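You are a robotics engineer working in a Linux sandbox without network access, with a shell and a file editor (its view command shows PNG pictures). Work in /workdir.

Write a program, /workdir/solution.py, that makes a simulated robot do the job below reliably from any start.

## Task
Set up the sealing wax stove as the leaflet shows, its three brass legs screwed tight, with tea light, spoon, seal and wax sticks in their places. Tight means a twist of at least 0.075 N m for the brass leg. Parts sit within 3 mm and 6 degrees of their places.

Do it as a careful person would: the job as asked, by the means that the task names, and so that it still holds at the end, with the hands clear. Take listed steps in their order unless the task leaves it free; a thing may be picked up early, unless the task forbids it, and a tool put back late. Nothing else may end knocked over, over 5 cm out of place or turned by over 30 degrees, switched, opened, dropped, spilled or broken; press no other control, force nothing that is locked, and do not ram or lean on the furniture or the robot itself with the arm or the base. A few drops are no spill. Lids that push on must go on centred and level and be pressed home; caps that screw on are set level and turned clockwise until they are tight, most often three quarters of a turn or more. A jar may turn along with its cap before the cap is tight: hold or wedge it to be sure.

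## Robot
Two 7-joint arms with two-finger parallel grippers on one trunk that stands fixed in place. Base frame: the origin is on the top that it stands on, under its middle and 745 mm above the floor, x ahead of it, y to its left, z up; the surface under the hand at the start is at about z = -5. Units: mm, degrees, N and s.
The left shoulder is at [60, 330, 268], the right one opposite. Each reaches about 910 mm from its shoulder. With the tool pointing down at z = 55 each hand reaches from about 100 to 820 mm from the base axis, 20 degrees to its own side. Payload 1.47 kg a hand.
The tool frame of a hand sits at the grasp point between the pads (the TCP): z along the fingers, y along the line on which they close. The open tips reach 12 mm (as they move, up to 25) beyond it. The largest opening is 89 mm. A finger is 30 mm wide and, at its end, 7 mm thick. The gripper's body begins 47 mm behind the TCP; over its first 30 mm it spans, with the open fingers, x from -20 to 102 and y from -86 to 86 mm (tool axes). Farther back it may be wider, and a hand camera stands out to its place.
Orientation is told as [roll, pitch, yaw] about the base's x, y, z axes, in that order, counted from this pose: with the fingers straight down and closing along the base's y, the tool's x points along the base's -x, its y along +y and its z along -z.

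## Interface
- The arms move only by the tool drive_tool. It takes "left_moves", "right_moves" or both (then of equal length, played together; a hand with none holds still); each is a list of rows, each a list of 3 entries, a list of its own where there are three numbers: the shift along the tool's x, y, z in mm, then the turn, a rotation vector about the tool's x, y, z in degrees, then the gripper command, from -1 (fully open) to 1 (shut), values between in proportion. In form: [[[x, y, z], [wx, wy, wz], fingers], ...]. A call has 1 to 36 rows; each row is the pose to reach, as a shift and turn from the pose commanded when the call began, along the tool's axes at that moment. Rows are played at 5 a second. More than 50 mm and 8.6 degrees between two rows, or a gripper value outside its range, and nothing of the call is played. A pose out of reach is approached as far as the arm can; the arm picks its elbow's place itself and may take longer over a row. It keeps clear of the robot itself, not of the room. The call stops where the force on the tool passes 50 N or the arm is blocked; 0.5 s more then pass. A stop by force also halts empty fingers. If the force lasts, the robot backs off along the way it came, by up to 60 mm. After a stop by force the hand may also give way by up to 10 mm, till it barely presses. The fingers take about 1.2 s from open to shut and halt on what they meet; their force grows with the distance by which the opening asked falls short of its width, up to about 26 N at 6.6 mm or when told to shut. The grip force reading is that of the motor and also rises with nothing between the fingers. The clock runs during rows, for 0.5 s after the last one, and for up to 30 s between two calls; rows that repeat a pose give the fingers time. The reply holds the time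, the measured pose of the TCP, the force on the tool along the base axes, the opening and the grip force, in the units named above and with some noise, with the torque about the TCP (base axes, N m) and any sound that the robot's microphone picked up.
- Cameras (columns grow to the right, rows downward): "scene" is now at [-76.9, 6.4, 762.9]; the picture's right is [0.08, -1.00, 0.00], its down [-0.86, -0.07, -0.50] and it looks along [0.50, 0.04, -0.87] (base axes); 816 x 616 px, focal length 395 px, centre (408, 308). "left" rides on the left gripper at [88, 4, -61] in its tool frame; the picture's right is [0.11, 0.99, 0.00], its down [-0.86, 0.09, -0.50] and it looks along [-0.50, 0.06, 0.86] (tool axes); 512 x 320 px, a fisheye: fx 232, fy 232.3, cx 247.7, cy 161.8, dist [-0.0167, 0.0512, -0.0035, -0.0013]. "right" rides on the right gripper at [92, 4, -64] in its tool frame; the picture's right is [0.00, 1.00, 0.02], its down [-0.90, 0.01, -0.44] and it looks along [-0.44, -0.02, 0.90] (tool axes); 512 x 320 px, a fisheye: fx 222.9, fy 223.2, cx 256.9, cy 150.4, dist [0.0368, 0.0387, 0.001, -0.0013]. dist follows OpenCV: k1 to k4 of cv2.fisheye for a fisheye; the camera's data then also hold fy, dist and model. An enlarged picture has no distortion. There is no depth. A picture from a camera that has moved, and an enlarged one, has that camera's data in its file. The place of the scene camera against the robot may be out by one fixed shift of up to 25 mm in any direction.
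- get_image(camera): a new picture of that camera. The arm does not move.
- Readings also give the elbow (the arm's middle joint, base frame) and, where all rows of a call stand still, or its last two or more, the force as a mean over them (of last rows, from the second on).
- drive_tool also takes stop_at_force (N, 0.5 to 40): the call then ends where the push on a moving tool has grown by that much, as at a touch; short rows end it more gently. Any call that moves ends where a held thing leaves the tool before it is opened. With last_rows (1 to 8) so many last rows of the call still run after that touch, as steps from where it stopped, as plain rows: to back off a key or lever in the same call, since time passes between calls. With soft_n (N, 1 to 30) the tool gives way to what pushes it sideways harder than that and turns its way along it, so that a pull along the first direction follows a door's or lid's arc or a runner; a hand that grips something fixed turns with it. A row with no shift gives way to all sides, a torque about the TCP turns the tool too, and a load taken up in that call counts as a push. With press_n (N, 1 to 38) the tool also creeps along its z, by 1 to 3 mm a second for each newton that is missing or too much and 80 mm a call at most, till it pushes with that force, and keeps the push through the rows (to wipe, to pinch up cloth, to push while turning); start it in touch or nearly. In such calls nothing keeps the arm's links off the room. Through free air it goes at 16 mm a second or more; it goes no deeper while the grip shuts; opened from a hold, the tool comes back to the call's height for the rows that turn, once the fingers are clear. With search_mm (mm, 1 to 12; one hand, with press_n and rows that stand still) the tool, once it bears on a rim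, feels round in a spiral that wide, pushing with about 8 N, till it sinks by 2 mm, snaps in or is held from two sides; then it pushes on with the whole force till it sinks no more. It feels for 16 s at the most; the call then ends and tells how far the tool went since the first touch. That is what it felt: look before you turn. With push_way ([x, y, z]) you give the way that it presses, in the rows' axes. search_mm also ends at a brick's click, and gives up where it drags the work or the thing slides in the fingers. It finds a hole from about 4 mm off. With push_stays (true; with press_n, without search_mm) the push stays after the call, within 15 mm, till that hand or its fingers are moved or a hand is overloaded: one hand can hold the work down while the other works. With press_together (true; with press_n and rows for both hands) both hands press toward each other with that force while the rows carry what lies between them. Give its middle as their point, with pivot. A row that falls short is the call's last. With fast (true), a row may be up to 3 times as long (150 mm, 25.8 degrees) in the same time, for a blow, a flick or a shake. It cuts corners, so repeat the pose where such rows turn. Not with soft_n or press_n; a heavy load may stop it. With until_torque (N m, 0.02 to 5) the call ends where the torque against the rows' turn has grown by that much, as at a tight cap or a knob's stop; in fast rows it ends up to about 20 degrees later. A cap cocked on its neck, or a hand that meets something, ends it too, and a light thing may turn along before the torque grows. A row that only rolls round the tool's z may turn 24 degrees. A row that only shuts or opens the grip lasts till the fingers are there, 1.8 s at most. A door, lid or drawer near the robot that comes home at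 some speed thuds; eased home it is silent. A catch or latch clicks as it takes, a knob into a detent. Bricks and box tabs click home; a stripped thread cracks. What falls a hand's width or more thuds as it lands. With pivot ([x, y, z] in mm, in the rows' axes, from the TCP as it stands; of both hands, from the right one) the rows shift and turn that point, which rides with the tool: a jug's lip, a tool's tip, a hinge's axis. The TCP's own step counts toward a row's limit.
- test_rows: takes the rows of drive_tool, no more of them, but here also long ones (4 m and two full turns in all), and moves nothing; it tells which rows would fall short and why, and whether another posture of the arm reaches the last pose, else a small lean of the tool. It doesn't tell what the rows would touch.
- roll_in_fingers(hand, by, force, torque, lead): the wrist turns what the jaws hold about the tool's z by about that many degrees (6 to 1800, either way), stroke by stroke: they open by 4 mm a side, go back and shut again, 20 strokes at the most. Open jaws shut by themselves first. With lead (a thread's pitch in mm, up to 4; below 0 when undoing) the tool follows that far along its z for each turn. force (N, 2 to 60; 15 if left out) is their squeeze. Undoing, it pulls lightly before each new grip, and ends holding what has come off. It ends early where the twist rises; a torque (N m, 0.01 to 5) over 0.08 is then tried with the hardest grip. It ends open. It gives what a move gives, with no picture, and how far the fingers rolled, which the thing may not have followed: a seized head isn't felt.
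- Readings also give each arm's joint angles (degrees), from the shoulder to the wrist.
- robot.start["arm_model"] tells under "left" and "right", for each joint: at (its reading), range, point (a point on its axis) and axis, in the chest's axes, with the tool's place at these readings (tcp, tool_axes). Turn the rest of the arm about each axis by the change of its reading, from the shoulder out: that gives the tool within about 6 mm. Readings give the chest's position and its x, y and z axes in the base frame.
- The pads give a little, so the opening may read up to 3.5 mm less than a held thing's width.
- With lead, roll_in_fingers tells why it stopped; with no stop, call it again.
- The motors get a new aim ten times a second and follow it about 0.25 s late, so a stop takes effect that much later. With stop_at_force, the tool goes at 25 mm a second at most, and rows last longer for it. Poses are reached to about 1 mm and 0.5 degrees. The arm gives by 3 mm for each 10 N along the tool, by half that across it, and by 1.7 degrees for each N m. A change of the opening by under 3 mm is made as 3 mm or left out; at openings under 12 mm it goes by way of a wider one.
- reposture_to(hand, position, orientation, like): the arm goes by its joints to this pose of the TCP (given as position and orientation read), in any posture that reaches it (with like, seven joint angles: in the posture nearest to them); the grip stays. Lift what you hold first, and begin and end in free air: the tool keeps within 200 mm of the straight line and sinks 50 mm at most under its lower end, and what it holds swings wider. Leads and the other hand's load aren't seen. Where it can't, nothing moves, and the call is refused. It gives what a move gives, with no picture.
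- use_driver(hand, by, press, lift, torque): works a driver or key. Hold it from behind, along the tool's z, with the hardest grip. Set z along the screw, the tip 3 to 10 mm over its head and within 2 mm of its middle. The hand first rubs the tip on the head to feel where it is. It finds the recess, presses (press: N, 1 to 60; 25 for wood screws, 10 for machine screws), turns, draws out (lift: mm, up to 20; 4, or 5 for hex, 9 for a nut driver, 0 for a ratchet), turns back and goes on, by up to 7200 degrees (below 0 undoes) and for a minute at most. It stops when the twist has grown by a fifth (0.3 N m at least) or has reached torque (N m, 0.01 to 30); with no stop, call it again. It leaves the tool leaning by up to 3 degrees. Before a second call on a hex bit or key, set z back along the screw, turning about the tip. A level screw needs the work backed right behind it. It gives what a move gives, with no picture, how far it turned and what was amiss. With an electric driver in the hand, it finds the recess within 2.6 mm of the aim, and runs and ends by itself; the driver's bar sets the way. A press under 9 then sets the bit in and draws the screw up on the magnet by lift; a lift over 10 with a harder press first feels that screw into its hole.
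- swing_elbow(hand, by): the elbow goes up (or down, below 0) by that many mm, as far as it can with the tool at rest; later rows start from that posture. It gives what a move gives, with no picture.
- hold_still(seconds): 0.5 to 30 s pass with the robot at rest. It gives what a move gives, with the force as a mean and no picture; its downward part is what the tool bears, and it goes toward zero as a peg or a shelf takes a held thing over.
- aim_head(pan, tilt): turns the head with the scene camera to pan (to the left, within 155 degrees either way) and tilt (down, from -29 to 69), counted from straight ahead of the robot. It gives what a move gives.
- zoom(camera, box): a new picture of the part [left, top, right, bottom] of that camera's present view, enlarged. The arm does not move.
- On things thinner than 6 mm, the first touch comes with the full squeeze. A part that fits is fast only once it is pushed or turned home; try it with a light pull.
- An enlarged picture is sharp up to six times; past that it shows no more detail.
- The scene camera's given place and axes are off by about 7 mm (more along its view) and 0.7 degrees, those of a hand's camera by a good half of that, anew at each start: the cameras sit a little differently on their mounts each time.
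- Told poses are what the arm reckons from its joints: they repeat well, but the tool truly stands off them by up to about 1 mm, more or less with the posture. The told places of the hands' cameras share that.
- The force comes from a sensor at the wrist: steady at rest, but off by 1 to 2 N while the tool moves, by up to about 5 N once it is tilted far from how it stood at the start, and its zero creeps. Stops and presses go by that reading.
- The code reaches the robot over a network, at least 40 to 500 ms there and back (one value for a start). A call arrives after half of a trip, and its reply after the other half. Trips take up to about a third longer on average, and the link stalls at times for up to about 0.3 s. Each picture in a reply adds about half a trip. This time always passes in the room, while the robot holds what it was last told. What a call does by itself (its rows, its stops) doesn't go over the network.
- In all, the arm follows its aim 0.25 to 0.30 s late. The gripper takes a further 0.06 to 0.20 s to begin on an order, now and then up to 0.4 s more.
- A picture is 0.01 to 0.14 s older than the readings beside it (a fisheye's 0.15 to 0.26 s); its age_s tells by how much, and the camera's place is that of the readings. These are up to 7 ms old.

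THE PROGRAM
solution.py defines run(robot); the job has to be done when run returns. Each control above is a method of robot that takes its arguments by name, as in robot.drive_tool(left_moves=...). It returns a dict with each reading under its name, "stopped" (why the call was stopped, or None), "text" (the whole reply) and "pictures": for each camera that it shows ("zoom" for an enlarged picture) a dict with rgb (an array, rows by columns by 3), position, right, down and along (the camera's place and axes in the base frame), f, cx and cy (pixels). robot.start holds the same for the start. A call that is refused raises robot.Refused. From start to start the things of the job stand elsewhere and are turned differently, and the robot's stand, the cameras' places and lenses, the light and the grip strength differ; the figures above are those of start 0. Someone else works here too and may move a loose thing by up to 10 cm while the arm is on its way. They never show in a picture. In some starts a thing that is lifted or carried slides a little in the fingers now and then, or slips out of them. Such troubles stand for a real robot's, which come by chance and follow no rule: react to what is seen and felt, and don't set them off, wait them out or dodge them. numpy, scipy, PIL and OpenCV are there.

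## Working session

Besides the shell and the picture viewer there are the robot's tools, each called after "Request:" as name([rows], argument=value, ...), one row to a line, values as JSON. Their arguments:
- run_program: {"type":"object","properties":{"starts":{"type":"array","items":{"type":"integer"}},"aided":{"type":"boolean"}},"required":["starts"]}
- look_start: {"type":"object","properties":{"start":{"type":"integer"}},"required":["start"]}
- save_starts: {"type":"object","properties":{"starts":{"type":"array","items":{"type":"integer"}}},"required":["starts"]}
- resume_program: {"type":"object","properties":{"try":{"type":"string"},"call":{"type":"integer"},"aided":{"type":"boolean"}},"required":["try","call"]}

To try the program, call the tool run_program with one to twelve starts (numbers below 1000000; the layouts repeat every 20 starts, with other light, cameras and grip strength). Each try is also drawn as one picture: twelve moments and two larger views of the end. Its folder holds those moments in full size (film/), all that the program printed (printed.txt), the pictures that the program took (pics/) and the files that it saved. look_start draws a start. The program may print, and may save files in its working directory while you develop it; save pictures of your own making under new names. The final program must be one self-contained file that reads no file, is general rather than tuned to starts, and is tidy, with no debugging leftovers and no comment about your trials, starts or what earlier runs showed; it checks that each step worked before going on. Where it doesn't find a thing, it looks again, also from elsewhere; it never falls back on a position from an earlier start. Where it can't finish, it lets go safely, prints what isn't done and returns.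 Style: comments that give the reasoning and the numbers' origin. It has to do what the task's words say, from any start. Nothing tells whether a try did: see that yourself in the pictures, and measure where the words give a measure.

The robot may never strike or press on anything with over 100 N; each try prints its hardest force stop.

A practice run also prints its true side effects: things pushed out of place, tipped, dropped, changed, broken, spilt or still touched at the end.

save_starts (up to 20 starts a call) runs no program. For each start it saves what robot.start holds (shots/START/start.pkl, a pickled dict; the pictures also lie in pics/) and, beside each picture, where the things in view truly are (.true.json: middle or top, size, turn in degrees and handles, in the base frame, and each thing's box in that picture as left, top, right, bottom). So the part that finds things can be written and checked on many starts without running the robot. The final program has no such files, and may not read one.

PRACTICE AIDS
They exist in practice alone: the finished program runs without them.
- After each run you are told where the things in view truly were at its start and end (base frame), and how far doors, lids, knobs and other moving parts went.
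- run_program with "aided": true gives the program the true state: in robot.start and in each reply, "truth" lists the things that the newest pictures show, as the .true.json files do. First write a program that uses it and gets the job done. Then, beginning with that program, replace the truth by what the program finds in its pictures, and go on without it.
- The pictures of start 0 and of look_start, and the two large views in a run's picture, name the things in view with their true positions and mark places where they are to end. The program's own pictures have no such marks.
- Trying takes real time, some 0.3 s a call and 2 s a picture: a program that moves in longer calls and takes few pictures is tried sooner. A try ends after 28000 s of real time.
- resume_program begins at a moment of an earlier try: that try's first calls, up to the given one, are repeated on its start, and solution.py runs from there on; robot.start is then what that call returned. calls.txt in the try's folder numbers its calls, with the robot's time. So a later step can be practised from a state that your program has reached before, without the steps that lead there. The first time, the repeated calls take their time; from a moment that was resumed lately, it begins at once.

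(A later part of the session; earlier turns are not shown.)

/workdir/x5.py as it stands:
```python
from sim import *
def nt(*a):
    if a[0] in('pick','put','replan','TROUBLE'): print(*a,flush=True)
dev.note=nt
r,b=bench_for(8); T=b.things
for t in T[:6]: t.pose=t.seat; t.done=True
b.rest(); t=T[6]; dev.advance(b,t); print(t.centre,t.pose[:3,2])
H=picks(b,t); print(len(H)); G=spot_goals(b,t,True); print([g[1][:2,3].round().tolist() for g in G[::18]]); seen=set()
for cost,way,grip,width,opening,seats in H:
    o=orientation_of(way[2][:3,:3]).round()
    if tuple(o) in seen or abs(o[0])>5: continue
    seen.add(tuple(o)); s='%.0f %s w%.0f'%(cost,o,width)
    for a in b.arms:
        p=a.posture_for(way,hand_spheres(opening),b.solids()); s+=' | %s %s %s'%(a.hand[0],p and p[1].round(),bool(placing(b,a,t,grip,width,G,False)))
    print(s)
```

```bash
cd /workdir && cat src/arm.py src/bench.py
```

```text
WIDE = 88.7
# The gripper's command against the opening that it gives.
OPENINGS, COMMANDS = [0, 7.9, 12.8, 22.0, 44.8, 66.8, WIDE], [1, 0.8, 0.7, 0.5, 0, -0.5, -1]


class Arm:
    """One arm: what it was last told, how much room it has, and moves that keep it clear of everything known."""

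    def __init__(self, bench, hand):
        self.bench, self.hand = bench, hand
        self.chain = Chain(bench.robot.start, hand)
        self.aim = self.measured()
        self.asked = WIDE  # the opening last asked for
        self.held, self.grip = None, None  # the thing in the fingers and its pose in the tool frame
        self.camera = Camera(hand, bench.robot.start["pictures"][hand])
        self.bracket = inv(self.aim) @ camera_pose(self.camera.lens)  # the camera's told pose in the tool frame

    def read(self, name):
        return np.array(self.bench.readings[f"{self.hand}_{name}"], float)

    def measured(self):
        return pose(self.read("position"), axes_of(self.read("orientation")))

    @property
    def q(self):
        return self.read("joint angles")

    @property
    def opening(self):
        return float(self.read("grip_width"))

    @property
    def other(self):
        return next(arm for arm in self.bench.arms if arm is not self)

    def spare_roll(self):
        """How many degrees the wrist can still roll clockwise, seen along the fingers."""
        return self.chain.high[6] - 8 - self.q[6] * np.sign(self.chain.axis[6] @ self.chain.tool[:3, 2])

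    def shape(self):
        """The hand and its load as spheres in the tool frame."""
        load = [carried(self.grip, self.held.spheres())] if self.held else []
        return np.concatenate([hand_spheres(self.opening)] + load)

    def spheres(self, laden=True):
        shape = self.shape() if laden else hand_spheres(self.opening)
        return np.r_[arm_spheres(self.chain, self.q), carried(self.measured(), shape)]

    def spheres_aside(self):
        """Where the arm is while the other one works: at rest, unless it holds something."""
        if self.held:
            return self.spheres()
        return np.r_[arm_spheres(self.chain, REST), carried(self.chain.forward(REST), hand_spheres(WIDE))]

    def own_room(self, q, shape, other):
        """In postures q, the room from wrist and hand to the own shoulder, and from this arm to the other."""
        links = np.concatenate([arm_spheres(self.chain, q), carried(self.chain.forward(q), shape[shape[:, 3] > 6])], 1)
        ends = np.cumsum([len(spheres) for spheres in LINK_SPHERES.values()])
        return np.minimum(sphere_gap(links[:, ends[3]:], links[:, :ends[1]]), sphere_gap(links[:, ends[0]:], other))

    def link_room(self, q, shape, solids, other):
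        """The room that the links have to spare in postures q."""
        return np.minimum(gaps(arm_spheres(self.chain, q, 1), solids).min(1) - LINK_MARGIN,
                          self.own_room(q, shape, other) - OWN_MARGIN)

    def follow(self, now, poses, shape, solids, other):
        """(least room, largest jump, end) from each of the postures now, as drive_tool takes it through the poses.

        drive_tool moves the joints as little as it can.
        """
        room, jump = self.link_room(now, shape, solids, other), np.zeros(len(now))
        for target in poses:
            options = self.chain.postures(target, 3.0, 5.0)
            if not len(options):
                return room - np.inf, jump, now
            before, now = now, nearest(now, options)
            jump = np.maximum(jump, np.linalg.norm(now - before, axis=1))
            room = np.minimum(room, self.link_room(now, shape, solids, other))
        return room, jump, now

    def posture_for(self, way, shape, solids):
        """(cost, q): the best posture at a way's first pose from which the arm can run through the others, or None."""
        start = self.chain.postures(way[0], 10.0, 8.0)
        start = start[(np.abs(start[:, [1, 2, 4, 5]]) < [65, 100, 130, 130]).all(1)]  # no contortions
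        if not self.bench.whim:  # a shoulder or wrist turned backward needs long ways round: only in later attempts
            start = start[(start[:, 0] > -80) & (start[:, 5] > 8)]
        if not len(start):
            return None
        room, jump, end = self.follow(start, way[1:], shape, solids, self.other.spheres_aside())
        # Elbow up, wrist untwisted and away from its straight (singular) state, and room to spare.
        cost = (np.abs(start[:, 2]) + 0.4 * np.abs(start[:, 4]) + 3 * np.clip(20 - end[:, 5], 0, 25)
                + 3 * np.maximum(0, 50 - end[:, 3]) + np.maximum(0, np.abs(start[:, 0] - 40) - 70)
                + 4 * np.maximum(0, 15 - room) + jump)
        cost[(room < 0) | (jump > 60)] = np.inf
        return (cost.min(), start[cost.argmin()]) if np.isfinite(cost.min()) else None

    def travel(self, goal, way):
        """Go through free air to the first pose of a way, in the posture goal or another that serves the way."""
        for _ in range(5):
            route = Route(self, goal)
            if route.take(way[0]):
                strayed = np.abs(arm_spheres(self.chain, self.q, 2) - arm_spheres(self.chain, goal, 2)).max()
                room = self.follow(self.q[None], way[1:], route.shape, route.solids, route.other)[0]
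                if strayed < LINK_MARGIN / 2 or room[0] > -LINK_MARGIN / 2:
                    return
            note("replan", self.q, goal)  # DEV
        raise Trouble(f"the {self.hand} arm does not keep to its way")

    def rest(self):
        """Make way for the other arm and for the scene camera."""
        goal = np.r_[REST[:6], np.clip(self.q[6], -150, 150)]
        if not self.held and np.abs(self.q - goal)[:6].max() > 8:
            self.travel(goal, [self.chain.forward(goal)])

    def move(self, name, target, **arguments):
        """One call that moves the arm to a target, or with None to wherever the call ends."""
        reply = self.bench.call(name, **arguments)
        cut_short = target is None or reply["stopped"] or "out of reach" in reply["text"]
        self.aim = self.measured() if cut_short else target
        if self.held and self.opening < self.asked + 3:
            self.slipped()
        return reply

    def slipped(self):
        """The fingers have closed further than the held part lets them: it has fallen, or hangs by a thin end."""
        thing, tool = self.held, self.measured()
        self.bench.call("hold_still", seconds=2)
        if self.opening > 3 and self.read("gripper_force") > 10:
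            slide = apply(self.grip, thing.points)[:, 2].min() - tip_reach(self.opening) + 7  # a leg's pin is 9 mm long
            self.grip, self.asked = shifted(self.grip, -slide * Z), 0
        else:
            self.held, thing.lost_at = None, apply(tool @ self.grip, thing.middle)
        raise Slip(f"the {thing.name} slipped")

    def wait(self, seconds):
        self.move("hold_still", self.aim, seconds=seconds)

    def drive(self, target=None, opening=None, step=15.0, turn=6.0, settle=1, **options):
        """Move straight to the target, by at most step mm and turn degrees a row, and stay for settle rows."""
        target = self.aim if target is None else target
        self.asked = self.asked if opening is None else opening
        change = inv(self.aim) @ target
        shift, spin = change[:3, 3], rotvec(change[:3, :3])
        n = int(np.clip(np.ceil(max(np.linalg.norm(shift) / step, np.linalg.norm(spin) / turn)), 1, 36 - settle))
        parts = np.minimum(np.arange(1, n + settle + 1) / n, 1)
        return self.play([self.aim @ pose(shift * k, from_rotvec(spin * k)) for k in parts], **options)

    def approach(self, above, near):
        """From above down to near, or back again if something is in the way."""
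        if self.touch(near, 8) or np.linalg.norm((self.measured() - near)[:3, 3]) > 3:
            self.drive(above)
            raise Trouble(f"the {self.hand} hand's way down is blocked")

    def withdraw(self, near, above):
        """Slowly out from between things, then on up, even if the load slips on the way."""
        try:
            self.drive(near, step=5)
        finally:
            self.drive(above)

    def settle_at(self, target):
        """Move to a target in free air. After a press the robot's own aim is not known; it shows in what is left."""
        for _ in range(2):
            if self.touch(target, 4):
                raise Trouble(f"the {self.hand} hand met something")
            left = inv(target) @ self.measured()
            if np.linalg.norm(left[:3, 3]) < 1.2 and np.linalg.norm(rotvec(left[:3, :3])) < 0.8:
                break
            self.aim = self.measured()

    def touch(self, target, step=1.5):
        """Move gently toward the target; gives whether something stopped the hand on the way.

        The force reading wavers by a newton or two on the move, so a stop counts only if it comes twice in one place.
        """
        for _ in range(6):
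            before = self.measured()
            if not self.drive(target, step=step, stop_at_force=5)["stopped"]:
                return False
            if np.linalg.norm((self.measured() - before)[:3, 3]) < 0.5:
                break
            step = min(step, 2)
        return True

    def play(self, poses, **options):
        """One drive_tool call with a row for each pose."""
        changes = inv(self.aim) @ np.array(poses)
        command = float(np.interp(self.asked, OPENINGS, COMMANDS))
        rows = [[t[:3, 3].tolist(), rotvec(t[:3, :3]).tolist(), command] for t in changes]
        return self.move("drive_tool", None if "press_n" in options else poses[-1],
                         **{f"{self.hand}_moves": rows}, **options)


BENCH_EDGE = list(product((-450, -150, 150, 450), [-380]))  # in the board's frame: the strip behind the robot's feet


class Bench:
    """The robot at its bench: what it knows of the things there, and how it looks for them."""

    def __init__(self, robot):
        self.robot, self.readings = robot, dict(robot.start)
        self.arms = [Arm(self, "left"), Arm(self, "right")]
        self.camera = Camera("scene", robot.start["pictures"]["scene"])
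        self.things, self.fixed = [], []
        self.rng = np.random.default_rng(0)
        self.whim = 0.0  # chance added to the costs of all choices after a setback, so that they do not just repeat

    def call(self, name, **arguments):
        try:
            reply = getattr(self.robot, name)(**arguments)
        except self.robot.Refused as refusal:
            note("REFUSED", name, refusal)  # DEV
            raise Refusal(str(refusal)) from None
        self.readings.update(reply)
        trace(self, name, arguments, reply)  # DEV
        return reply

    def lay_out(self, frame, scale):
        self.base, self.board = Base("base", scale), Board("board", scale)
        self.base.pose = self.board.pose = frame
        self.move_base(np.eye(4))

    def move_base(self, by):
        """Take note that the base has moved, with the seats and all that sits in them."""
        self.base.pose = by @ self.base.pose
        board, base = self.board.solids(), self.base.solids()
        self.floors = [board[0], board[-1], base[0]]
        self.fixed = MAST + FEET + walls(pose(self.on_board((0, 20, -22)), self.board.pose[:3, :3])) + board + base
        for thing in self.things:
            thing.seat = by @ thing.seat
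            thing.pose = thing.seat if thing.done else thing.pose

    def on_board(self, points):
        """Points of the board's frame, at the kit's scale, in the robot's."""
        return apply(self.board.pose, np.multiply(points, self.board.scale))

    def solids(self, but=None):
        """All that the hand must keep off. Until the parts are known, that is a layer as tall as the tallest."""
        if not self.things:
            return self.fixed + [Solid(self.base.pose, (-600, -400, -40), (600, 200, 60))]
        return self.fixed + [solid for thing in self.known(but) for solid in thing.solids()]

    def known(self, but=None):
        return [thing for thing in self.things if thing.pose is not None and thing is not but]

    def neighbours(self, thing, at):
        """The loose parts that a hand and its camera may meet at a part in a pose, the nearest first."""
        spheres = carried(at, thing.spheres())
        others = [(gaps(spheres, other.solids(), 200.0).min(), other) for other in self.known(thing) if not other.done]
        return [other for gap, other in sorted(others, key=first) if gap < 160]

    def ranked(self, options):
        """The options (cost, ...) from the cheapest on."""
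        return sorted([(cost + self.whim * self.rng.random(), *more) for cost, *more in options], key=first)

    def cheapest(self, options, shape, solids):
        """(cost, q, arm, way, ...) for the best option (cost, arm, way, ...) that its arm has a posture for, or None."""
        found = []
        for cost, arm, way, *more in self.ranked(options)[:150]:
            if len(found) > 7 or found and cost > min(map(first, found)) - 2:
                break
            posture = arm.posture_for(way, arm.shape() if shape is None else shape, solids)
            if posture:
                found.append((cost + 0.2 * posture[0], posture[1], arm, way, *more))
        return min(found, key=first, default=None)

    def look(self, arm, centre, radius):
        """An enlarged view of a ball, by an arm's camera or, with None, by the scene camera."""
        if arm:
            arm.wait(0.5)  # a picture is up to a quarter second older than the readings
        camera = arm.camera if arm else self.camera
        told = arm.measured() @ arm.bracket if arm else camera_pose(camera.lens)
        reply = self.call("zoom", camera=camera.name, box=camera.box(told, centre, radius))
        return View(reply["pictures"]["zoom"], camera, np.concatenate([each.spheres(False) for each in self.arms]))

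    def rest(self):
        """Both arms out of the way; where one blocks the other's way, the other goes first."""
        left, right = self.arms
        try:
            right.rest()
        except Trouble:
            left.rest()
            right.rest()
        left.rest()

    def hover(self, points, unlike=(), distance=205, arms=None, but=None, abeam=0 * Z):
        """Bring a hand's camera to where it sees the points, from another side than the views in unlike."""
        centre, solids, blinds = points.mean(0), self.solids(), self.solids(but)
        options = []
        for arm in arms or self.arms:
            shape, now, other = arm.shape(), arm.measured(), arm.other.spheres(False)[:None if arm.other.held else 0]
            away = unit((centre - arm.chain.point[0]) * [1, 1, 0])
            for yaw, farther, lean in product(range(0, 360, 30), (0, 60, 130), (0, -18, 18)):
                axes = rot(Z, yaw) @ DOWN @ rot(Y, lean - 38 * abeam.any())
                eye = centre - axes @ arm.bracket[:3, 2] * (distance + farther)
                tool = pose(eye - axes @ arm.bracket[:3, 3], axes)
                if gaps(carried(tool, shape), solids).min() < TRAVEL_MARGIN:
                    continue
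                cost = (0.15 * farther + 0.6 * abs(lean) + 0.05 * (centre - arm.chain.point[0]) @ away
                        + 0.02 * np.linalg.norm((tool - now)[:3, 3]) + 2 * np.linalg.norm((tool - now)[:3, :3])
                        - 200 * abs(unit(eye - centre) @ abeam)
                        + 80 * (1 - in_sight(eye, points, other, blinds).mean())
                        + sum(250 * max(0, unit(eye - centre) @ unit(view.eye - centre) - 0.75) for view in unlike))
                options.append((cost, arm, [tool]))
        choice = self.cheapest(options, None, solids)
        if not choice:
            raise Trouble("no hand can look there")
        _, q, arm, way = choice
        arm.other.rest()
        arm.travel(q, way)
        return arm

    def set_up(self):
        """Find the base, calibrate the three cameras on it, and find the parts."""
        self.things, view = [], View(self.camera.lens, self.camera)
        self.lay_out(spot_base(view, rough_base(view)), USUAL_SCALE)
        self.rest()
        scene = [self.look(None, self.on_board((0, 0, 0)), radius) for radius in (330, 150)]
        self.lay_out(spot_base(scene[0], rough_base(scene[0])), USUAL_SCALE)
        views = []
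        for arm in self.arms:
            arm.camera.mount = np.eye(4)
            # Over both ends of the base, or a camera's twist could not be told from the base's.
            for x, distance in ((-70, 205), (70, 205), (0, 270), (0, 205)):
                own = [view for view in views if view.camera is arm.camera]
                self.hover(self.on_board([(x, 0, 0)]), own, distance, [arm])
                views.append(self.look(arm, self.on_board((0, 0, 0)), 135))
        self.lay_out(*calibrate(views, scene, self.base.pose))
        note("calib", self.base.pose[:3, 3], self.base.scale)  # DEV
        self.things = unpack(self.base)
        self.survey()
        top = np.mean([self.feel_base(arm) for arm in self.arms])
        self.lay_out(*calibrate(views, scene, self.base.pose, top))
        note("calib", self.base.pose[:3, 3], self.base.scale)  # DEV
        self.things = unpack(self.base)
        self.survey()
        self.sweep()

    def turn_head(self, pan):
        self.call("aim_head", pan=pan, tilt=60)  # the board lies about 60 degrees down from the head
        self.camera = Camera("scene", self.call("get_image", camera="scene")["pictures"]["scene"])

    def feel_base(self, arm):
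        """The height of the base's top, by a light touch of the finger tips on a bare corner of it."""
        opening, solids = 14.0, self.solids()
        shape, options = hand_spheres(opening), []
        for place, yaw in product(((-80, -34, 0), (-80, 34, 0), (5, -34, 0), (5, 34, 0)), (0, 180)):
            tool = pose(self.on_board(place) + Z * tip_reach(opening), self.base.pose[:3, :3] @ rot(Z, yaw) @ DOWN)
            room = gaps(carried(shifted(tool, 12 * Z), shape), solids).min()
            options += [(40 - 3 * room, arm, [shifted(tool, 95 * Z), tool])] * int(room > 4)
        choice = self.cheapest(options, shape, solids)
        if not choice:
            raise Trouble("no room to touch the base")
        _, q, _, (above, tool) = choice
        arm.other.rest()
        arm.travel(q, [above, tool])
        arm.drive(opening=opening)
        arm.drive(shifted(tool, 13 * Z), step=10)
        if not arm.touch(shifted(tool, -12 * Z)):
            raise Trouble("the base is not where it was seen")
        top = arm.measured()[2, 3] - tip_reach(arm.opening)
        note("felt", arm.hand, top)  # DEV
        arm.drive(above)
        arm.drive(opening=WIDE)
        return top

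    def lost(self):
        return [thing for thing in self.things if thing.pose is None and all(a.held is not thing for a in self.arms)]

    def taken(self, thing, view, at):
        """Whether what shows at this pose is some other, known part."""
        middle = view.project(apply(at, thing.middle)).tolist()
        for other in self.known(thing):
            if {material for material, _ in other.pieces} & {thing.pieces[0][0]}:
                hull = cv2.convexHull(view.project(apply(other.pose, other.points)).astype(np.float32))
                if cv2.pointPolygonTest(hull, middle, False) > 0:
                    return True
        return False

    def pick_out(self, views):
        """Give each lost part its best pose in these views, the clearest sightings first."""
        kinds = {thing.name: thing for thing in self.lost()}.values()
        sightings = [(rating - kind.sure, kind.name, view, at) for kind in kinds for view in views
                     for rating, at in search(kind, view, self.floors, self.solids(), 3 if type(kind) is Leg else 1)]
        for margin, name, view, at in sorted(sightings, key=first, reverse=True):
            thing = next((thing for thing in self.lost() if thing.name == name), None)
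            if thing and margin > 0.05 and not self.taken(thing, view, at):
                if all(np.linalg.norm(apply(at, thing.middle) - place) > 12 for place in thing.not_at):
                    thing.pose = at
                    judge(self, "found", thing, [view], at, margin + thing.sure)  # DEV

    def survey(self):
        """Look for the lost parts with the scene camera: on and near the board, then over the rest of the bench."""
        self.rest()
        for places in (product((-310, 0, 310), (-170, 70)), [*product((-540, 520), (-170, 70)), *BENCH_EDGE]):
            if self.lost():
                self.pick_out([self.look(None, self.on_board((x, y, 0)), 155) for x, y in places])

    def sweep(self):
        """Look for parts that are still lost with the hands' cameras.

        The likeliest places come first: hidden from the scene camera, and near the board or where a part went missing.
        """
        points = self.on_board(list(product(range(-640, 561, 40), range(-420, 241, 40), [-15])))
        spheres = np.concatenate([arm.spheres() for arm in self.arms])
        hidden = ~in_sight(camera_pose(self.camera.lens)[:3, 3], points, spheres + [0, 0, 0, 15], self.solids())
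        odds = np.exp(-np.maximum(self.floors[0].distance(points), 0) / 70)
        for place in [thing.lost_at for thing in self.lost() if thing.lost_at is not None]:
            odds += 3 * np.exp(-np.linalg.norm((points - place)[:, :2], axis=1) / 110)
        odds *= (0.15 + hidden) * (odds > 0.05)
        close = np.linalg.norm(points[:, None] - points, axis=-1) < 100
        for _ in range(24):
            if not self.lost() or not odds.any():
                break
            best = ((close @ odds) * (odds > 0)).argmax()
            try:
                view = self.look(self.hover(points[close[best] & (odds > 0)], distance=290), points[best], 150)
                odds[view.sees(points, self.solids()) & view.inside(view.project(points), 70)] = 0
                self.pick_out([view])
            except Trouble:
                odds[close[best]] *= 0.3
            odds[best] = 0

    def check_base(self):
        """Follow the base, which only stands on the mat: screwing the legs walks it by a millimetre or two."""
        base, solids = self.base, self.solids()
        view = self.look(None, base.pose[:3, 3], 150)
        at = fit(base, [view], base.pose, (5, 5, 0.001, 0.001, 0.001, 2), solids, (6, 4, 2.5, 1.5, 1))
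        if rating_of(base, [view], at, solids) < 0.3:  # hidden, or pushed a long way
            self.rest()
            view = self.look(None, base.pose[:3, 3], 230)
            solids = [solid for solid in solids if solid.distance(base.pose[:3, 3]) > 110]
            at = fit(base, [view], seek_base(base, view, base.pose, 30), (5, 5, 0.001, 0.001, 0.001, 2), solids)
        note("base", (at - self.board.pose)[:3, 3], rating_of(base, [view], at, solids))  # DEV
        if rating_of(base, [view], at, solids) > max(0.3, rating_of(base, [view], base.pose, solids)):
            self.move_base(at @ inv(base.pose))

    def check_others(self, but):
        """Notice from one scene picture whether any other loose part has left its place, and find it again."""
        view = self.look(None, self.on_board((0, -40, 0)), 330)
        for thing in self.known(but):
            solids = self.solids(thing)
            if not thing.done and view.sees(carried(thing.pose, thing.spheres())[:, :3], solids).mean() > 0.8:
                if rating_of(thing, [view], thing.pose, solids, 3) < 0.6 * thing.sure:
                    note("gone", thing.name)  # DEV
                    thing.lost_at, thing.pose = thing.centre, None
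                    self.survey()

    def locate(self, thing):
        """Measure a part's pose, and its neighbours', from two close views."""
        for _ in range(5):
            if thing.pose is None:
                self.survey()
                self.sweep()
            if thing.pose is None:
                thing.not_at = []
                raise Trouble(f"the {thing.name} is nowhere to be seen")
            solids, points = self.solids(thing), carried(thing.pose, thing.spheres())[:, :3]
            views = []
            for _ in range(2):
                arm = self.hover(points, views, but=thing)
                views.append(self.look(arm, thing.centre, thing.radius + 45))
            found = [triangulate(thing, pair, at, self.floors, solids) for pair in (views, views[::-1])
                     for _, at in search(thing, pair[0], self.floors, solids, 1)]
            found.append(triangulate(thing, views, thing.pose, self.floors, solids))
            found = [(rating, at) for rating, at in found if not self.taken(thing, views[1], at)
                     and thing.plausible(views[1], at) and rating_of(thing, views[1:], at, solids) > 0.7 * thing.sure]
            rating, at = max(found, key=first, default=(0, thing.pose))
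            judge(self, "locate", thing, views, at, rating)  # DEV
            if rating < thing.sure:
                thing.not_at.append(thing.centre)
                thing.lost_at, thing.pose = thing.centre if thing.lost_at is None else thing.lost_at, None
                self.pick_out([self.look(arm, points.mean(0), 150)])
                continue
            moved, thing.pose = apart(thing, at, thing.pose)[0], at
            if moved > 35:  # it lies at the border of these views
                continue
            for other in self.neighbours(thing, at):
                if np.linalg.norm(other.centre - thing.centre) < thing.radius + 40:  # within these views
                    rating, at = triangulate(other, views, other.pose, self.floors, self.solids(other))
                    if rating > other.sure and not self.taken(other, views[1], at):
                        other.pose = at
            thing.lost_at, thing.not_at = None, []
            return
        raise Trouble(f"the {thing.name} does not show clearly")


def unpack(base):
    """The parts in the leaflet's order, each with its seat on the base."""
    s = base.scale
    kit = [(Leg("brass leg", s), STOVE_PLACE + place) for place in LEG_PLACES] + [
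        (TeaLight("tea light", s), STOVE_PLACE - 8 * Z),
        (Ring("stove ring", s), STOVE_PLACE + 45 * Z),  # on the legs' shoulders
        (Spoon("spoon", s), STOVE_PLACE + 44 * Z),  # its flange on the ring, its handle in the fork
        (Seal("seal", s), SEAL_PLACE - Seal.entry * Z),
        (Stick("red", s), STICK_PLACES[0] - Stick.entry * Z),
        (Stick("blue", s), STICK_PLACES[1] - Stick.entry * Z),
    ]
    for thing, place in kit:
        thing.seat = base.pose @ pose(place * s)
    return [thing for thing, _ in kit]
```

```bash
cd /workdir && cat src/parts.py && cat sim.py
```

```text
def lathe(*profile, at=(0, 0, 0), axes=np.eye(3)):
    """Points of a convex turned shape, from (radius, height) pairs."""
    return np.concatenate([rot(Z, np.arange(0, 360, 6)) @ [r, 0, z] for r, z in profile]) @ axes.T + at


def block(x, y, bottom, top, corner, at=(0, 0, 0)):
    """Points of a box with half sides x and y and rounded upright edges."""
    arcs = lathe((corner, bottom), (corner, top))
    return arcs + np.sign(arcs) * [x - corner, y - corner, 0] + at


ALONG_X = rot(Y, 90)  # lays a shape's z axis along x
LYING = rot(Y, -90)  # lays a thing down with its x axis up


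class Thing:
    """A part of the kit in its own frame: the origin is the middle of its underside, z points up when it is seated.

    All sizes were measured in hand camera pictures of the largest kit; a kit's parts all share one scale.
    """
    pieces, marks, holes = [], [], []  # (material, points) of its convex pieces, and of figures on its surface
    unseen = np.zeros((0, 3))  # more points of its shape, which give no reliable edge
    bulk = []  # (low corner, high corner, round) of the solids that hold it
    balls = None  # spheres that hold it
    heart = (0, 0, 0)  # a point in the first piece, whose colour gives the thing away
    heart_share = 0.4  # how much of the picture round the heart has that colour at least
    sure = 0.5  # the rating of its edges that chance does not reach
    rests = [(np.eye(3), 0)]  # (axes, height of the origin) for each way in which it can lie
    period = 0  # the turn about z after which it looks the same; 0 if round
    width = 0  # between the fingers
    entry = 0  # how far above its seat it first meets the seat's rim or pins
    detail = 160  # edge points in a fit
    spills = False  # whether it has to be carried level
    swivel = 0  # how many degrees it may swing sideways between the pads

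    def __init__(self, name, scale):
        self.name, self.scale = name, scale
        self.pieces, self.marks, self.holes = ([(material, points * scale) for material, points in figures]
                                               for figures in (self.pieces, self.marks, self.holes))
        self.points = np.concatenate([points for _, points in self.pieces] + [self.unseen * scale])
        self.middle = (self.points.min(0) + self.points.max(0)) / 2
        self.radius = np.linalg.norm(self.points - self.middle, axis=1).max()
        self.heart, self.width, self.entry = np.multiply(self.heart, scale), self.width * scale, self.entry * scale
        self.pose = None  # where it was last seen
        self.seat = None  # where it belongs
        self.not_at = []  # where a close look showed that it is not
        self.misses = []  # the tool's poses in picks that failed
        self.lost_at = None  # where it was when it last went missing
        self.parked_at = None  # the roomy spot on which it was last set down
        self.setbacks = 0
        self.done = False

    @property
    def centre(self):
        return apply(self.pose, self.middle)

    @property
    def upright(self):
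        return self.pose[2, 2] > 0.9

    @property
    def parked(self):
        return self.parked_at is not None and np.linalg.norm(self.centre - self.parked_at) < 10

    def spheres(self):
        return self.balls * self.scale

    def solids(self):
        return [Solid(self.pose, np.multiply(low, self.scale), np.multiply(high, self.scale), round_)
                for low, high, round_ in self.bulk]

    def plausible(self, view, at):
        return True

    def off_the_mat(self):
        """How it looks in the fingers or in its seat."""
        return self

    def turns(self):
        """The turns about z that leave it alike."""
        return [pose(axes=axes) for axes in rot(Z, np.arange(0, 360, self.period or 15))]

    def clasp(self, point, axes, depth, aside=0.0, pitch=0.0, width=None):
        """(tool pose, width) with the point between the pads, depth mm behind their tips and aside of their middle."""
        width = width or self.width
        at = pose(np.multiply(point, self.scale), axes @ rot(Y, pitch))
        return at @ pose((-aside, 0, depth - tip_reach(width))), width

    def holds(self):
        """(cost, tool pose in its frame, width, fit for seating) for each way to hold it, short of its turns."""
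        raise NotImplementedError

    def side_holds(self, heights, length):
        """Holds on a long thing that lies; a pitched hand need not come down quite level to stand it up."""
        for flip, pitch, height, depth in product((0, 180), (-60, -45, -28, -14, 0, 14, 28, 45, 60), heights, (0, 2)):
            # The pads' lowest corner ends 1.5 mm short of the thing's underside.
            beyond = self.width / 2 - 1.5 - depth
            lean = np.radians(pitch)
            aside = np.clip(-16 * lean / 0.5, -16 + beyond, 16 - beyond)
            depth_in = (beyond - (16 - abs(aside)) * abs(np.sin(lean))) / np.cos(lean)
            cost = abs(height - heights[0]) + 8 * depth + 0.5 * abs(pitch)
            yield cost, *self.clasp((0, 0, height), LYING @ rot(Z, flip), depth_in, aside, pitch), False
        for flip, aside in product((90, 270), (0, -11.5, 11.5)):  # by its ends, where something is close along its side
            hold = self.clasp((0, 0, length / 2), LYING @ rot(Z, flip), 3.5, aside, width=length * self.scale)
            yield 60 + abs(aside), *hold, False


class Leg(Thing):
    pieces = [("brass", lathe((7.4, 0), (7.25, 44), (6.4, 45))), ("brass", lathe((2.85, 44), (2.85, 52), (1.6, 54)))]
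    marks = [("any", lathe((7.25, 44)))]
    bulk = [((-7.5, -7.5, 0), (7.5, 7.5, 45), True), ((-3, -3, 45), (3, 3, 54), True)]
    balls = beads((0, 0, 6), (0, 0, 47), 8)
    heart, width, entry = (0, 0, 25), 15, 10
    rests = [(LYING, 7.5), (np.eye(3), 0)]

    def holds(self):
        yield 0, *self.clasp((0, 0, 20), DOWN, 0), True  # from above, as it has to be turned about the tool's z
        yield from self.side_holds((28, 20, 36, 45), 54)


class TeaLight(Thing):
    pieces = [("white", lathe((19, 16)))]
    unseen = lathe((19, 0))  # the cup mirrors whatever it stands on
    bulk = [((-19, -19, 0), (19, 19, 17), True)]
    balls = np.c_[rot(Z, np.arange(0, 360, 45)) @ [11, 0, 8], np.full(8, 9)]
    heart, width, entry = (0, 0, 16), 38, 8

    def plausible(self, view, at):
        """Its empty recess has the same outline, but is darker than the marble round it."""
        circles = apply(at, lathe((11, 16), (27, 16)) * self.scale)
        inner, outer = np.median(sample(view.colours, view.project(circles).reshape(2, -1, 2))[..., 2], 1)
        return inner > outer - 0.3

    def off_the_mat(self):
        return TeaLightWithCup(self.name, self.scale)

    def holds(self):
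        for aside in (9, -9):  # off centre, so that the fingers pass between the legs
            yield 5 * (aside < 0), *self.clasp((0, 0, 10), DOWN, 0, aside), True
        for pitch in (0, -30, 30):
            yield 20, *self.clasp((0, 0, 8), DOWN, 2, -pitch / 3.5, pitch), False


class TeaLightWithCup(TeaLight):
    pieces = [("any", lathe((19, 0), (19, 16)))]
    marks = [("any", lathe((19, 16)))]


LEG_PLACES = rot(Z, [180, 60, -60]) @ [35, 0, 0]


class Ring(Thing):
    pieces = [("dark wood", lathe((45, 1.2), (45, 9.3)))]
    holes = [("dark wood", lathe((3.8, 10), at=at)) for at in LEG_PLACES] * 2 + [("dark wood", lathe((17, 10)))]
    unseen = lathe((44, 0), (44, 10), (17, 0), (30, 0))
    bulk = [((-45, -45, 0), (45, 45, 10), True)]
    balls = np.c_[rot(Z, np.arange(0, 360, 15)) @ [39, 0, 5], np.full(24, 7)]
    heart, heart_share, sure, period, width, entry, detail = (0, 0, 10), 0.2, 0.25, 120, 87, 9, 300

    def holds(self):
        for yaw in range(15, 120, 30):  # the jaws measure it 3 mm narrower in these directions, just within their span
            yield 0, *self.clasp((0, 0, 1.5), DOWN @ rot(Z, yaw), 0), True


class Spoon(Thing):
    pieces = [("copper", np.r_[lathe((21, 11), (21, 13))]), ("copper", lathe((13, 0), (16, 11))),
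              ("copper", lathe((1.7, 20), (1.7, 46), at=(0, 0, 17), axes=ALONG_X)),
              ("dark wood", lathe((4.6, 46), (5.5, 47), (5.5, 99), (4.6, 100), at=(0, 0, 17.4), axes=ALONG_X))]
    bulk = [((-21, -21, 0), (21, 21, 13), True), ((20, -2, 12), (46, 2, 19), False),
            ((46, -5.7, 11.7), (100, 5.7, 23), False)]
    balls = np.r_[np.c_[rot(Z, np.arange(0, 360, 45)) @ [14, 0, 8], np.full(8, 8)], beads((25, 0, 17), (95, 0, 17), 6)]
    heart, heart_share, sure, period, width, entry = (0, 0, 12), 0.25, 0.42, 360, 11, 11
    spills = True  # wax beads lie in its bowl
    rests = [(rot(Y, 8), 1.8), (rot(Y, -2), 0)]  # on its handle's end, or with the handle on a block

    def holds(self):
        for flip, x, pitch, depth in product((0, 180), (61, 56, 75, 88), (0, -8, 8, -25, 25), (4, 2.5)):
            cost = abs(x - 61) + abs(pitch) + 10 * (4 - depth)
            yield cost, *self.clasp((x, 0, 17.4), DOWN @ rot(Z, flip), depth, -pitch / 2.5, pitch), x < 70
        for yaw in (0, 30, -30, 180, 150, 210):  # by the flange, where something lies close along the handle
            yield 50, *self.clasp((0, 0, 12), DOWN @ rot(Z, yaw), 5, width=42 * self.scale), False


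class Seal(Thing):
    pieces = [("brass", lathe((12.5, 0.8), (12.5, 9), (6, 12))), ("brass", lathe((6, 11), (6, 22))),
              ("light wood", lathe((8.1, 21.5), (6.5, 33))),
              ("light wood", lathe((6.5, 33), (10.1, 50), (12.2, 61), (12, 64), (10.2, 73), (8.2, 77), (4, 78.4)))]
    unseen = lathe((12, 0))
    bulk = [((-12.5, -12.5, 0), (12.5, 12.5, 78), True)]
    balls = beads((0, 0, 10), (0, 0, 66), 13.5)
    heart, heart_share, sure, width, entry = (0, 0, 6), 0.15, 0.42, 24, 7
    swivel = 8  # it is held by its round knob
    rests = [(np.eye(3), 0), (LYING, 12.4)]

    def holds(self):
        for pitch, depth, aside in product((0, -25, 25, 50), (13, 6), (0, -9, 9)):
            yield 0.5 * abs(pitch) + 13 - depth + abs(aside), *self.clasp((0, 0, 62), DOWN, depth, aside, pitch), True
        yield from self.side_holds((61, 54, 5), 78)


class Stick(Thing):
    bulk = [((-5.5, -5.5, 0), (5.5, 5.5, 80), False)]
    balls = beads((0, 0, 6), (0, 0, 74), 8)
    heart, sure, period, width, entry = (0, 0, 50), 0.42, 90, 11, 15
    rests = [(np.eye(3), 0), (LYING, 5.5)]

    def __init__(self, colour, scale):
        self.pieces = [(f"{colour} wax", np.r_[block(5.45, 5.45, 0.9, 79, 1), block(4.6, 4.6, 0, 79.8, 1)])]
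        super().__init__(f"{colour} wax stick", scale)

    def holds(self):
        for pitch, depth, aside in product((0, -25, 25, 50), (22, 14, 8), (0, -10, 10)):
            cost = 0.5 * abs(pitch) + 22 - depth + abs(aside)
            yield cost, *self.clasp((0, 0, 80 - depth / 2), DOWN, depth / 2, aside, pitch), True
        yield from self.side_holds((52, 40, 64), 80)


STOVE_PLACE, SEAL_PLACE, STICK_PLACES = np.array([-48, 0, 0]), (78, -28, 0), [(56, 36, 0), (90, 36, 0)]


class Base(Thing):
    """The marble base, counted from the middle of its top; brass rims mark its recesses."""
    pieces = [("white", block(105, 55, -22, 0, 9))]
    marks = [("brass", lathe((22.25, 0), at=STOVE_PLACE)), ("brass", lathe((15.55, 0), at=SEAL_PLACE))]
    marks += [("brass", block(8.4, 8.4, 0, 0, 1.5, at)) for at in STICK_PLACES]
    marks += [("brass", lathe((2.8, 0), (2.8, 7.5), (1.7, 9.5), at=STOVE_PLACE + at)) for at in LEG_PLACES]
    bulk = [((-105, -55, -22), (105, 55, 0), False), ((35.7, -4.3, 0), (44.3, 4.3, 51), True),
            ((36, -10.3, 51), (44, 10.3, 63.5), False)]
    heart, period, detail = (0, 0, 0), 360, 500


class Board(Thing):
    """The green board with its holders and pegs. Its frame is that of the base, as that stands on it at first."""
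    pieces = [("mat", block(330, 160, -22, -22, 1, (0, 20, 0)))]
    bulk = [((-330, -140, -40), (330, 180, -22), False),
            ((155, 55, -22), (205, 105, -8), False), ((265, 65, -22), (275, 95, -8), False)]
    bulk += [((225, y, -22), (305, y + 8.5, -8), False) for y in (-75, -53.5)]
    bulk += [((a, -75, -22), (b, -45, -8), False) for a, b in ((225, 236.5), (249.5, 280.5), (293.5, 305))]
    bulk += [((x - 2.5, -72.5, -22), (x + 2.5, -67.5, -13), True) for x in (-280, -220, -160)]
    bulk += [((-2000, -2000, -200), (2000, 2000, -34), False)]  # the bench top under it


def alike(thing, a, b):
    """The pose that looks like a and lies nearest to b."""
    spin = a[:3, :3].T @ b[:3, :3]
    angle = np.degrees(np.arctan2(spin[1, 0] - spin[0, 1], spin[0, 0] + spin[1, 1]))
    return a @ pose(axes=rot(Z, np.round(angle / thing.period) * thing.period if thing.period else angle))


def apart(thing, a, b):
    """(mm, degrees) between two poses of a thing."""
    a = alike(thing, a, b)
    return np.linalg.norm(apply(a - b, thing.middle)), np.linalg.norm(rotvec(a[:3, :3].T @ b[:3, :3]))


def levels(points, floors, grow=0.0):
    """The height of the highest floor at each point, with the floors' edges moved out by grow."""
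    height = np.full(len(points), -99.0)
    for floor in floors:
        over = floor.distance(np.c_[points[:, :2], np.full(len(points), floor.frame[2, 3])]) < grow
        height = np.maximum(height, np.where(over, floor.top, -99))
    return height


def leans(thing, place, floor, floors):
    """Frames at a place on a floor: a level one and, beside a step, one for a thing that is propped up on the step."""
    around = rot(Z, np.arange(0, 360, 15)) @ X
    rises = np.maximum(levels(place + (thing.radius + 10) * around, floors) - floor.top, 0)
    slope = rises.max() / (1.7 * thing.radius)  # the step's edge meets it a little short of its end
    if np.linalg.norm(rises @ around) < 1:
        return [pose(place)]
    return [pose(place), pose(place + slope * thing.radius * Z, rot(np.cross(rises @ around, Z), np.degrees(slope)))]


def search(thing, view, floors, solids, count=3):
    """The likeliest poses of a thing that rests on one of the floors, as (rating, pose), the best first.

    Wherever the colour of its heart shows, its outline is tried in every way that it can lie; the best are fitted.
    """
    solids = [solid for solid in solids if solid not in floors]
    scale = view.scale(view.on_level(np.array(view.rgb.shape[1::-1]) / 2, floors[0].top))
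    span = min(np.ptp(thing.pieces[0][1][:, 0]), 60)
    share = cv2.blur(likeness(view.colours, MATERIALS[thing.pieces[0][0]]), (int(0.8 * span * scale) + 1,) * 2)
    step = max(int(2.5 * scale), 1)
    seeds = np.argwhere(share[::step, ::step] > thing.heart_share)[:, ::-1] * step
    tried = []
    for (axes, height), floor in product(thing.rests, floors):
        rest = pose(Z * height * thing.scale, axes)
        heart = apply(rest, thing.heart)
        places = view.on_level(seeds, floor.top + heart[2])
        places = places[(levels(places, floors, -6) <= floor.top) & (levels(places, floors, 6) >= floor.top)]
        period = thing.period if axes[2, 2] > 0.5 else 360
        turns = rot(Z, np.arange(0, period or 1, 6 if period == 360 and thing.radius > 42 else 10))
        cells = (places[:, :2] // 50) @ [1, 1000]
        for cell in np.unique(cells):
            group = places[cells == cell]
            middle, group = group.mean(0), group[view.sees(group, solids)]
            for lean, turn in product(leans(thing, middle, floor, floors) if len(group) else [], turns):
                at = lean @ pose(axes=turn) @ shifted(rest, -heart)
                ratings = rate(thing, view, at, group - middle, 2.2)
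                tried += [(ratings[i], shifted(at, group[i] - middle)) for i in np.argsort(-ratings)[:2]]
    fitted = []
    for _, at in distinct(thing, tried, 3 * count + 3, 20):
        for doubt, spread in ((0, (10, 10, 0.1, 0.3, 0.3, 15)), (0.06, (10, 10, 1, 6, 6, 15))):  # flat, or leaning
            at = fit(thing, [view], at, spread, solids, (5, 3, 2, 1))
            core = carried(shifted(at, 8 * Z), thing.spheres()) * [1, 1, 1, 0]
            if gaps(core, solids).min() > -3 and thing.plausible(view, at):
                fitted.append((rating_of(thing, [view], at, solids, 1.0) - doubt, at))
    return distinct(thing, fitted, 2 * count, 20)


def distinct(thing, rated, count, degrees):
    """The best few of the (rating, pose) that differ from each other."""
    kept = []
    for rating, at in sorted(rated, key=first, reverse=True)[:400]:
        if len(kept) < count and not any(np.less(apart(thing, at, b), (10, degrees)).all() for _, b in kept):
            kept.append((rating, at))
    return kept


def rating_of(thing, views, at, solids, slack=0.8):
    return np.mean([rate(thing, view, at, [0, 0, 0], slack, solids)[0] for view in views])


def best_fit(thing, views, starts, spread, solids, axes=np.eye(3)):
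    """(rating, pose) of the best fit from several starts, also tried turned about the thing's own axis."""
    def fitted(at):
        at = fit(thing, views, at, spread, solids, (4, 3, 2, 1.2, 0.8), axes)
        return rating_of(thing, views, at, solids), at

    best = max(map(fitted, starts), key=first)
    if thing.period in (90, 120) and spread[5] > 5:
        turned = [best[1] @ pose(axes=axes) for axes in rot(Z, np.arange(6, thing.period - 5, 3))]
        turned.sort(key=lambda at: -rating_of(thing, views, at, solids, 1.2))
        best = max([best, fitted(turned[0]), fitted(turned[2])], key=first)
    return best


def triangulate(thing, views, at, floors, solids):
    """(rating, pose) from several views, given a pose that fits the first but for its height and lean."""
    middle = apply(at, thing.middle)
    shifts = np.outer(np.arange(-16, 24, 1.5), unit(views[0].eye - middle))
    tried = []
    for lean in product((0, -9, 9), (0, -9, 9), [0]):
        leaning = pose(middle, from_rotvec(lean)) @ shifted(at, -middle)
        ratings = sum(rate(thing, view, leaning, shifts, 1.5) for view in views)
        tried.append((ratings.max(), shifted(leaning, shifts[ratings.argmax()])))
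    starts = [at] + [start for _, start in sorted(tried, key=first)[-3:]]
    rating, at = best_fit(thing, views, starts, (8, 8, 8, 8, 8, 15), solids)
    # The floor's height is known better than two views tell it.
    points = apply(at, thing.points)
    above = (points[:, 2] - levels(points, floors)).min()
    if abs(above) < 2.5:
        at = fit(thing, views, shifted(at, -above * Z), (3, 3, 0.01, 0.3, 0.3, 3), solids, (1.5, 1))
    return rating, at
"""kinematic dry run: python sim.py layouts | drops N"""
import dev
from dev import *
from multiprocessing import Pool
FITS=[(e[2],e[5],e[0]) for e in pickle.load(open('pics/fits.pkl','rb'))]
if not os.path.exists('starts.pkl'):
    S={}
    for n in range(20):
        st=load(n)['start']; S[n]={k:v for k,v in st.items()}
    pickle.dump(S,open('starts.pkl','wb'))
STARTS=pickle.load(open('starts.pkl','rb'))
class Fake:
    class Refused(Exception): pass
    def __init__(s,n):
        s.start=STARTS[n]; s.ch={h:Chain(s.start,h) for h in('left','right')}; s.q={h:np.array(s.start[h+'_joint angles']) for h in s.ch}; s.w={h:88.7 for h in s.ch}; s.n=0; s.top=0; s.minroom=99; s.rng=np.random.default_rng(n)
    def reply(s,text=''):
        s.n+=1; r=dict(stopped=None,text=text)
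        for h in s.ch:
            T=s.ch[h].forward(s.q[h]); r.update({h+'_position':T[:3,3],h+'_orientation':orientation_of(T[:3,:3]),h+'_joint angles':s.q[h].copy(),h+'_grip_width':s.w[h]})
        return r
    def watch(s,h,Q):
        a=[a for a in s.b.arms if a.hand==h][0]; Q=np.array(Q)
        if a.held: s.top=max(s.top,(s.ch[h].forward(Q)@a.grip)[:,2,3].max())
        if s.n>12: s.minroom=min(s.minroom,gaps(arm_spheres(s.ch[h],Q,1),s.b.solids()).min())
    def reposture_to(s,hand,position,orientation,like):
        if s.rng.random()<.1: raise s.Refused('no way')
        T=pose(position,axes_of(orientation)); q=s.ik(hand,np.array(like),T); s.watch(hand,np.linspace(s.q[hand],q,8)); s.q[hand]=q; return s.reply()
    def ik(s,h,q,T):
        c=s.ch[h]
        for _ in range(4):
            M=c.links(q); t=M[-1]@c.tool; ax=np.array([m[:3,:3]@a for m,a in zip(M,c.axis)]); arms=t[:3,3]-[apply(m,p) for m,p in zip(M,c.point)]
            J=np.c_[np.radians(np.cross(ax,arms)),ax].T; e=np.r_[(T-t)[:3,3],rotvec(T[:3,:3]@t[:3,:3].T)]
            if np.abs(e).max()<.02: break
            d=J.T@np.linalg.solve(J@J.T+1e-3*np.eye(6),e); bad=(q+d>c.high)|(q+d<c.low)
            if bad.any(): J=J*~bad; d=J.T@np.linalg.solve(J@J.T+1e-3*np.eye(6),e)
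            q=np.clip(q+d,c.low,c.high)
        return q
    def drive_tool(s,**kw):
        h='left' if 'left_moves' in kw else 'right'; rows=kw[h+'_moves']; T0=s.ch[h].forward(s.q[h]); Q=[]; last=T0
        assert len(rows)<=36
        for sh,rv,g in rows:
            T=T0@pose(sh,from_rotvec(rv))
            assert np.linalg.norm((T-last)[:3,3])<50 and np.linalg.norm(rotvec(T[:3,:3]@last[:3,:3].T))<8.6,'long row'
            last=T; s.q[h]=s.ik(h,s.q[h],T); Q.append(s.q[h])
        s.watch(h,Q); w=np.interp(-g,-np.array(COMMANDS),OPENINGS); s.w[h]=max(w,s.block.get(h,0))
        return s.reply('out of reach' if np.linalg.norm((s.ch[h].forward(s.q[h])-T)[:3,3])>1 else '')
    def hold_still(s,seconds): return s.reply()
def bench_for(n):
    r=Fake(n); r.block={}; b=Bench(r); r.b=b; c=CAL[n]; b.lay_out(c['F'],c['s']); b.things=unpack(b.base)
    tags=['bra']*3+['tea','woo','mel','sea','red','blu']; F=[(t,at) for t,at,e in FITS if t.split()[0]==str(n) and e<8]
    for t,g in zip(b.things,tags):
        for i,(u,at) in enumerate(F):
            if u.split()[1]==g and all(o.pose is None or np.linalg.norm((o.pose-at)[:3,3])>6 for o in b.things): t.pose=at; break
        else: t.pose=pose([3000,0,0]); t.done=True
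    b.locate=lambda t:[b.hover(carried(t.pose,t.spheres())[:,:3],but=t)]; b.check_others=lambda t:None; b.check_base=lambda:None
    return r,b
LOG=[]
_pick=dev.pick
def fpick(bench,thing,q,arm,way,grip,width,opening):
    bench.robot.block={arm.hand:width-.5}; bench.robot.top=0; LOG.append('%s%s'%(thing.name.split()[-1][:3] if 'wax' not in thing.name else thing.name[:3],arm.hand[0].upper())+'%d'%np.degrees(np.arccos(min(1,-way[2][2,2])))); _pick(bench,thing,q,arm,way,grip,width,opening)
def fweigh(bench,arm,seating):
    LOG[-1]+='>%d'%np.degrees(np.arccos(min(1,-arm.aim[2,2])))+'@%d'%bench.robot.top+('' if (arm.aim@arm.grip)[2,2]>.9 else 'lie'); return np.zeros(3)
def fscrew(arm,leg): leg.done=True
def fnote(*a):
    if a[0] in('TROUBLE','replan'): LOG.append('!'+(str(a[1]) if a[0]=='TROUBLE' else 'replan'))
dev.pick=fpick; dev.weigh_up=fweigh; dev.last_look=lambda *a:np.zeros(3); dev.is_seated=lambda *a:True; dev.screw=fscrew; dev.note=fnote; dev.print=lambda *a:None
def layout(n):
    t0=time.time(); r,b=bench_for(n); LOG.clear(); b.rest(); T=b.things; miss=[t.name for t in T if t.done]
    try:
        for g in (T[:3],T[3:4],T[4:5],T[5:6],T[6:7],T[7:]): dev.seat_all(b,g)
    except Trouble as e: LOG.append('GAVE UP %s'%e)
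    return '%d %.0fs n%d room%.0f %s %s'%(n,time.time()-t0,r.n,r.minroom,miss or '',' '.join(l for l in LOG if not re.match(r'\w+[LR][01]>0@1[0-3]\d$',l)))
def drop(k):
    t0=time.time(); rng=np.random.default_rng(k); n=k%20; r,b=bench_for(n); LOG.clear(); T=b.things; i=[0,1,2,2,6,7,8,3,4,5][k//20%10]
    for t in T[:i]: t.pose=t.seat; t.done=True
    t=T[i]; t.done=False; home=t.centre if t.centre[0]<999 else t.seat[:3,3]; t.pose=None; b.rest()
    for _ in range(9999):
        axes,h=min(t.rests,key=lambda r:r[0][2,2]); p=home+rng.random()**2*(t.seat[:3,3]-home)+np.r_[rng.normal(0,60 if i<3 else 30,2),0]
        at=pose([p[0],p[1],0],rot(Z,rng.uniform(0,360)))@pose(Z*h*t.scale-axes@t.middle*[1,1,0],axes); L=levels(apply(at,t.points),b.floors)
        at=shifted(at,Z*L.max())
        if np.ptp(L)<1 and 0<gaps(np.r_[np.c_[apply(at,t.points),0*t.points[:,0]],carried(at,t.spheres())*[1,1,1,.68]],[s for s in b.solids() if s not in b.floors or s.top>L.max()+1]).min()<(3 if k>=1000 else 99): break
    t.pose=at; c=t.centre
    try: dev.seat_all(b,[t])
    except Trouble as e: LOG.append('GAVE UP')
    return '%d %.0fs room%.0f %s %s'%(k,time.time()-t0,r.minroom,apply(inv(b.base.pose),c).round(),' '.join(LOG)[:200])
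if __name__=='__main__':
    f=dict(layouts=layout,drops=drop)[sys.argv[1]]
    for l in Pool(2).imap(f,eval(sys.argv[2])): print(l,flush=True)
```

```bash
cd /workdir && time python x5.py 2>&1 | grep -v -i "gimbal\|return Rot" | cut -c1-170 | head -70
```

```text
replan [ 76.57 -42.56 -35.34 135.45 -24.11  79.22 -84.55] [   0.   -25.     0.   125.     0.    80.  -131.9]
pick seal left [125.51 -26.95  23.56] [-0.   45.    0.24] open 38.65265968239605 q [  53.34   12.1     1.51  129.49   37.18   72.26 -147.5 ]
put seal False [328.09 240.05  34.79] [ 0. 45. 80.] open 38.65265968239605 q [  -9.92   -7.56   -0.23  157.12   49.41   60.89 -147.  ]
[320.67 197.95  15.59] [-0.17 -0.98  0.  ]
128
[[259.0, -165.0], [175.0, -131.0], [402.0, -67.0], [292.0, 165.0], [403.0, -1.0], [176.0, -64.0]]
0 [   0.   -0. -100.] w23 | l [ 30. -25.   0. 160.   0.  45. 110.] False | r [ 66.  25.  -3. 101.   2.  53. -18.] False
7 [ 0. 14. 80.] w23 | l [ 20. -28.   1. 163.  21.  44. -94.] False | r None False
7 [   0.  -14. -100.] w23 | l [ 19. -28.   2. 162.  22.  44.  86.] False | r None False
7 [   0.   14. -100.] w23 | l [ 41. -18.  -1. 153. -16.  53. 130.] False | r [ 58.  17.   4. 118.   6.  32. -23.] False
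14 [ 0. 28. 80.] w23 | l [   9.  -25.    1.  162.   38.   50. -118.] False | r None False
14 [   0.  -28. -100.] w23 | l [  7. -25.   2. 162.  39.  50.  62.] False | r None False
21 [   0.   28. -100.] w23 | l [ 52.  -9.  -4. 146. -25.  64. 144.] False | r [ 67.  13.  -3. 130.  38.  13. -51.] False
22 [-0. 45. 80.] w23 | l [  -6.  -14.    0.  159.   50.   62. -141.] False | r None False
29 [ 0.  0. 80.] w23 | l [ 31. -25.  -1. 160.  -1.  45. -70.] False | r [ 60.  26.   3. 100.  -2.  54. 164.] False
30 [ 0. 60. 80.] w23 | l [  14.    1.  -30.  153.   54.   74. -156.] False | r None False
60 [ -0.  30. -10.] w74 | l [ -29.    7.   51.  131.    1.   74. -167.] False | r [  51.   43.    1.   76.   26.   78. -128.] False
60 [ -0.  15. -10.] w74 | l [  35.  -10.  -11.  146.    2.   59. -167.] False | r None False
60 [  0. -15. 170.] w74 | l [ 23. -10.   1. 146.   4.  59.  11.] False | r None False
60 [ -0.   0. -10.] w74 | l [  29.  -25.   -3.  161.   -2.   44. -162.] False | r [  63.   29.    1.   96.   -0.   54. -106.] False
60 [ -0. -15. -10.] w74 | l [  71.  -54.  -49.  171.  -60.   52. -118.] False | r [ 69.  27.   1. 101. -20.  51. -88.] False
60 [ -0. -30. -10.] w74 | l None False | r [ 79.  28.  -4. 102. -36.  53. -72.] False
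60 [  0.   0. 170.] w74 | l [ 29. -25.  -2. 161.  -2.  44.  18.] False | r [63. 29.  1. 96. -0. 54. 74.] False
60 [  0.  15. 170.] w74 | l [ 72. -55. -49. 171. -60.  53.  62.] False | r [ 69.  27.   1. 101. -20.  51.  92.] False
60 [  0.  30. 170.] w74 | l None False | r [ 79.  28.  -4. 102. -36.  53. 108.] False
60 [  0. -30. 170.] w74 | l [ 19.   5.   3. 131.   6.  74.   8.] False | r [51. 43.  1. 76. 26. 78. 52.] False
63 [  0. -14.  80.] w23 | l [ 33. -24.  -2. 158. -18.  52. -58.] False | r [ 62.  25.   1. 106.   6.  36. 159.] False
72 [ -0.  45. -10.] w74 | l [  -3.   20.   25.  117.    1.   88. -167.] False | r [  46.   53.    1.   63.   35.   92. -131.] False
72 [  0.  45. 170.] w74 | l None False | r None False
72 [  0.  60. 170.] w74 | l None False | r None False
78 [   0.   45. -100.] w23 | l [ 31.   1.  21. 141. -33.  74. 152.] False | r [  81.   19.  -16.  122.  111.   14. -118.] False
94 [   0.  -45. -100.] w23 | l [-15. -10.  -1. 154.  43.  67.  35.] False | r None False
real	0m8.405s
user	0m8.217s
sys	0m0.155s
```

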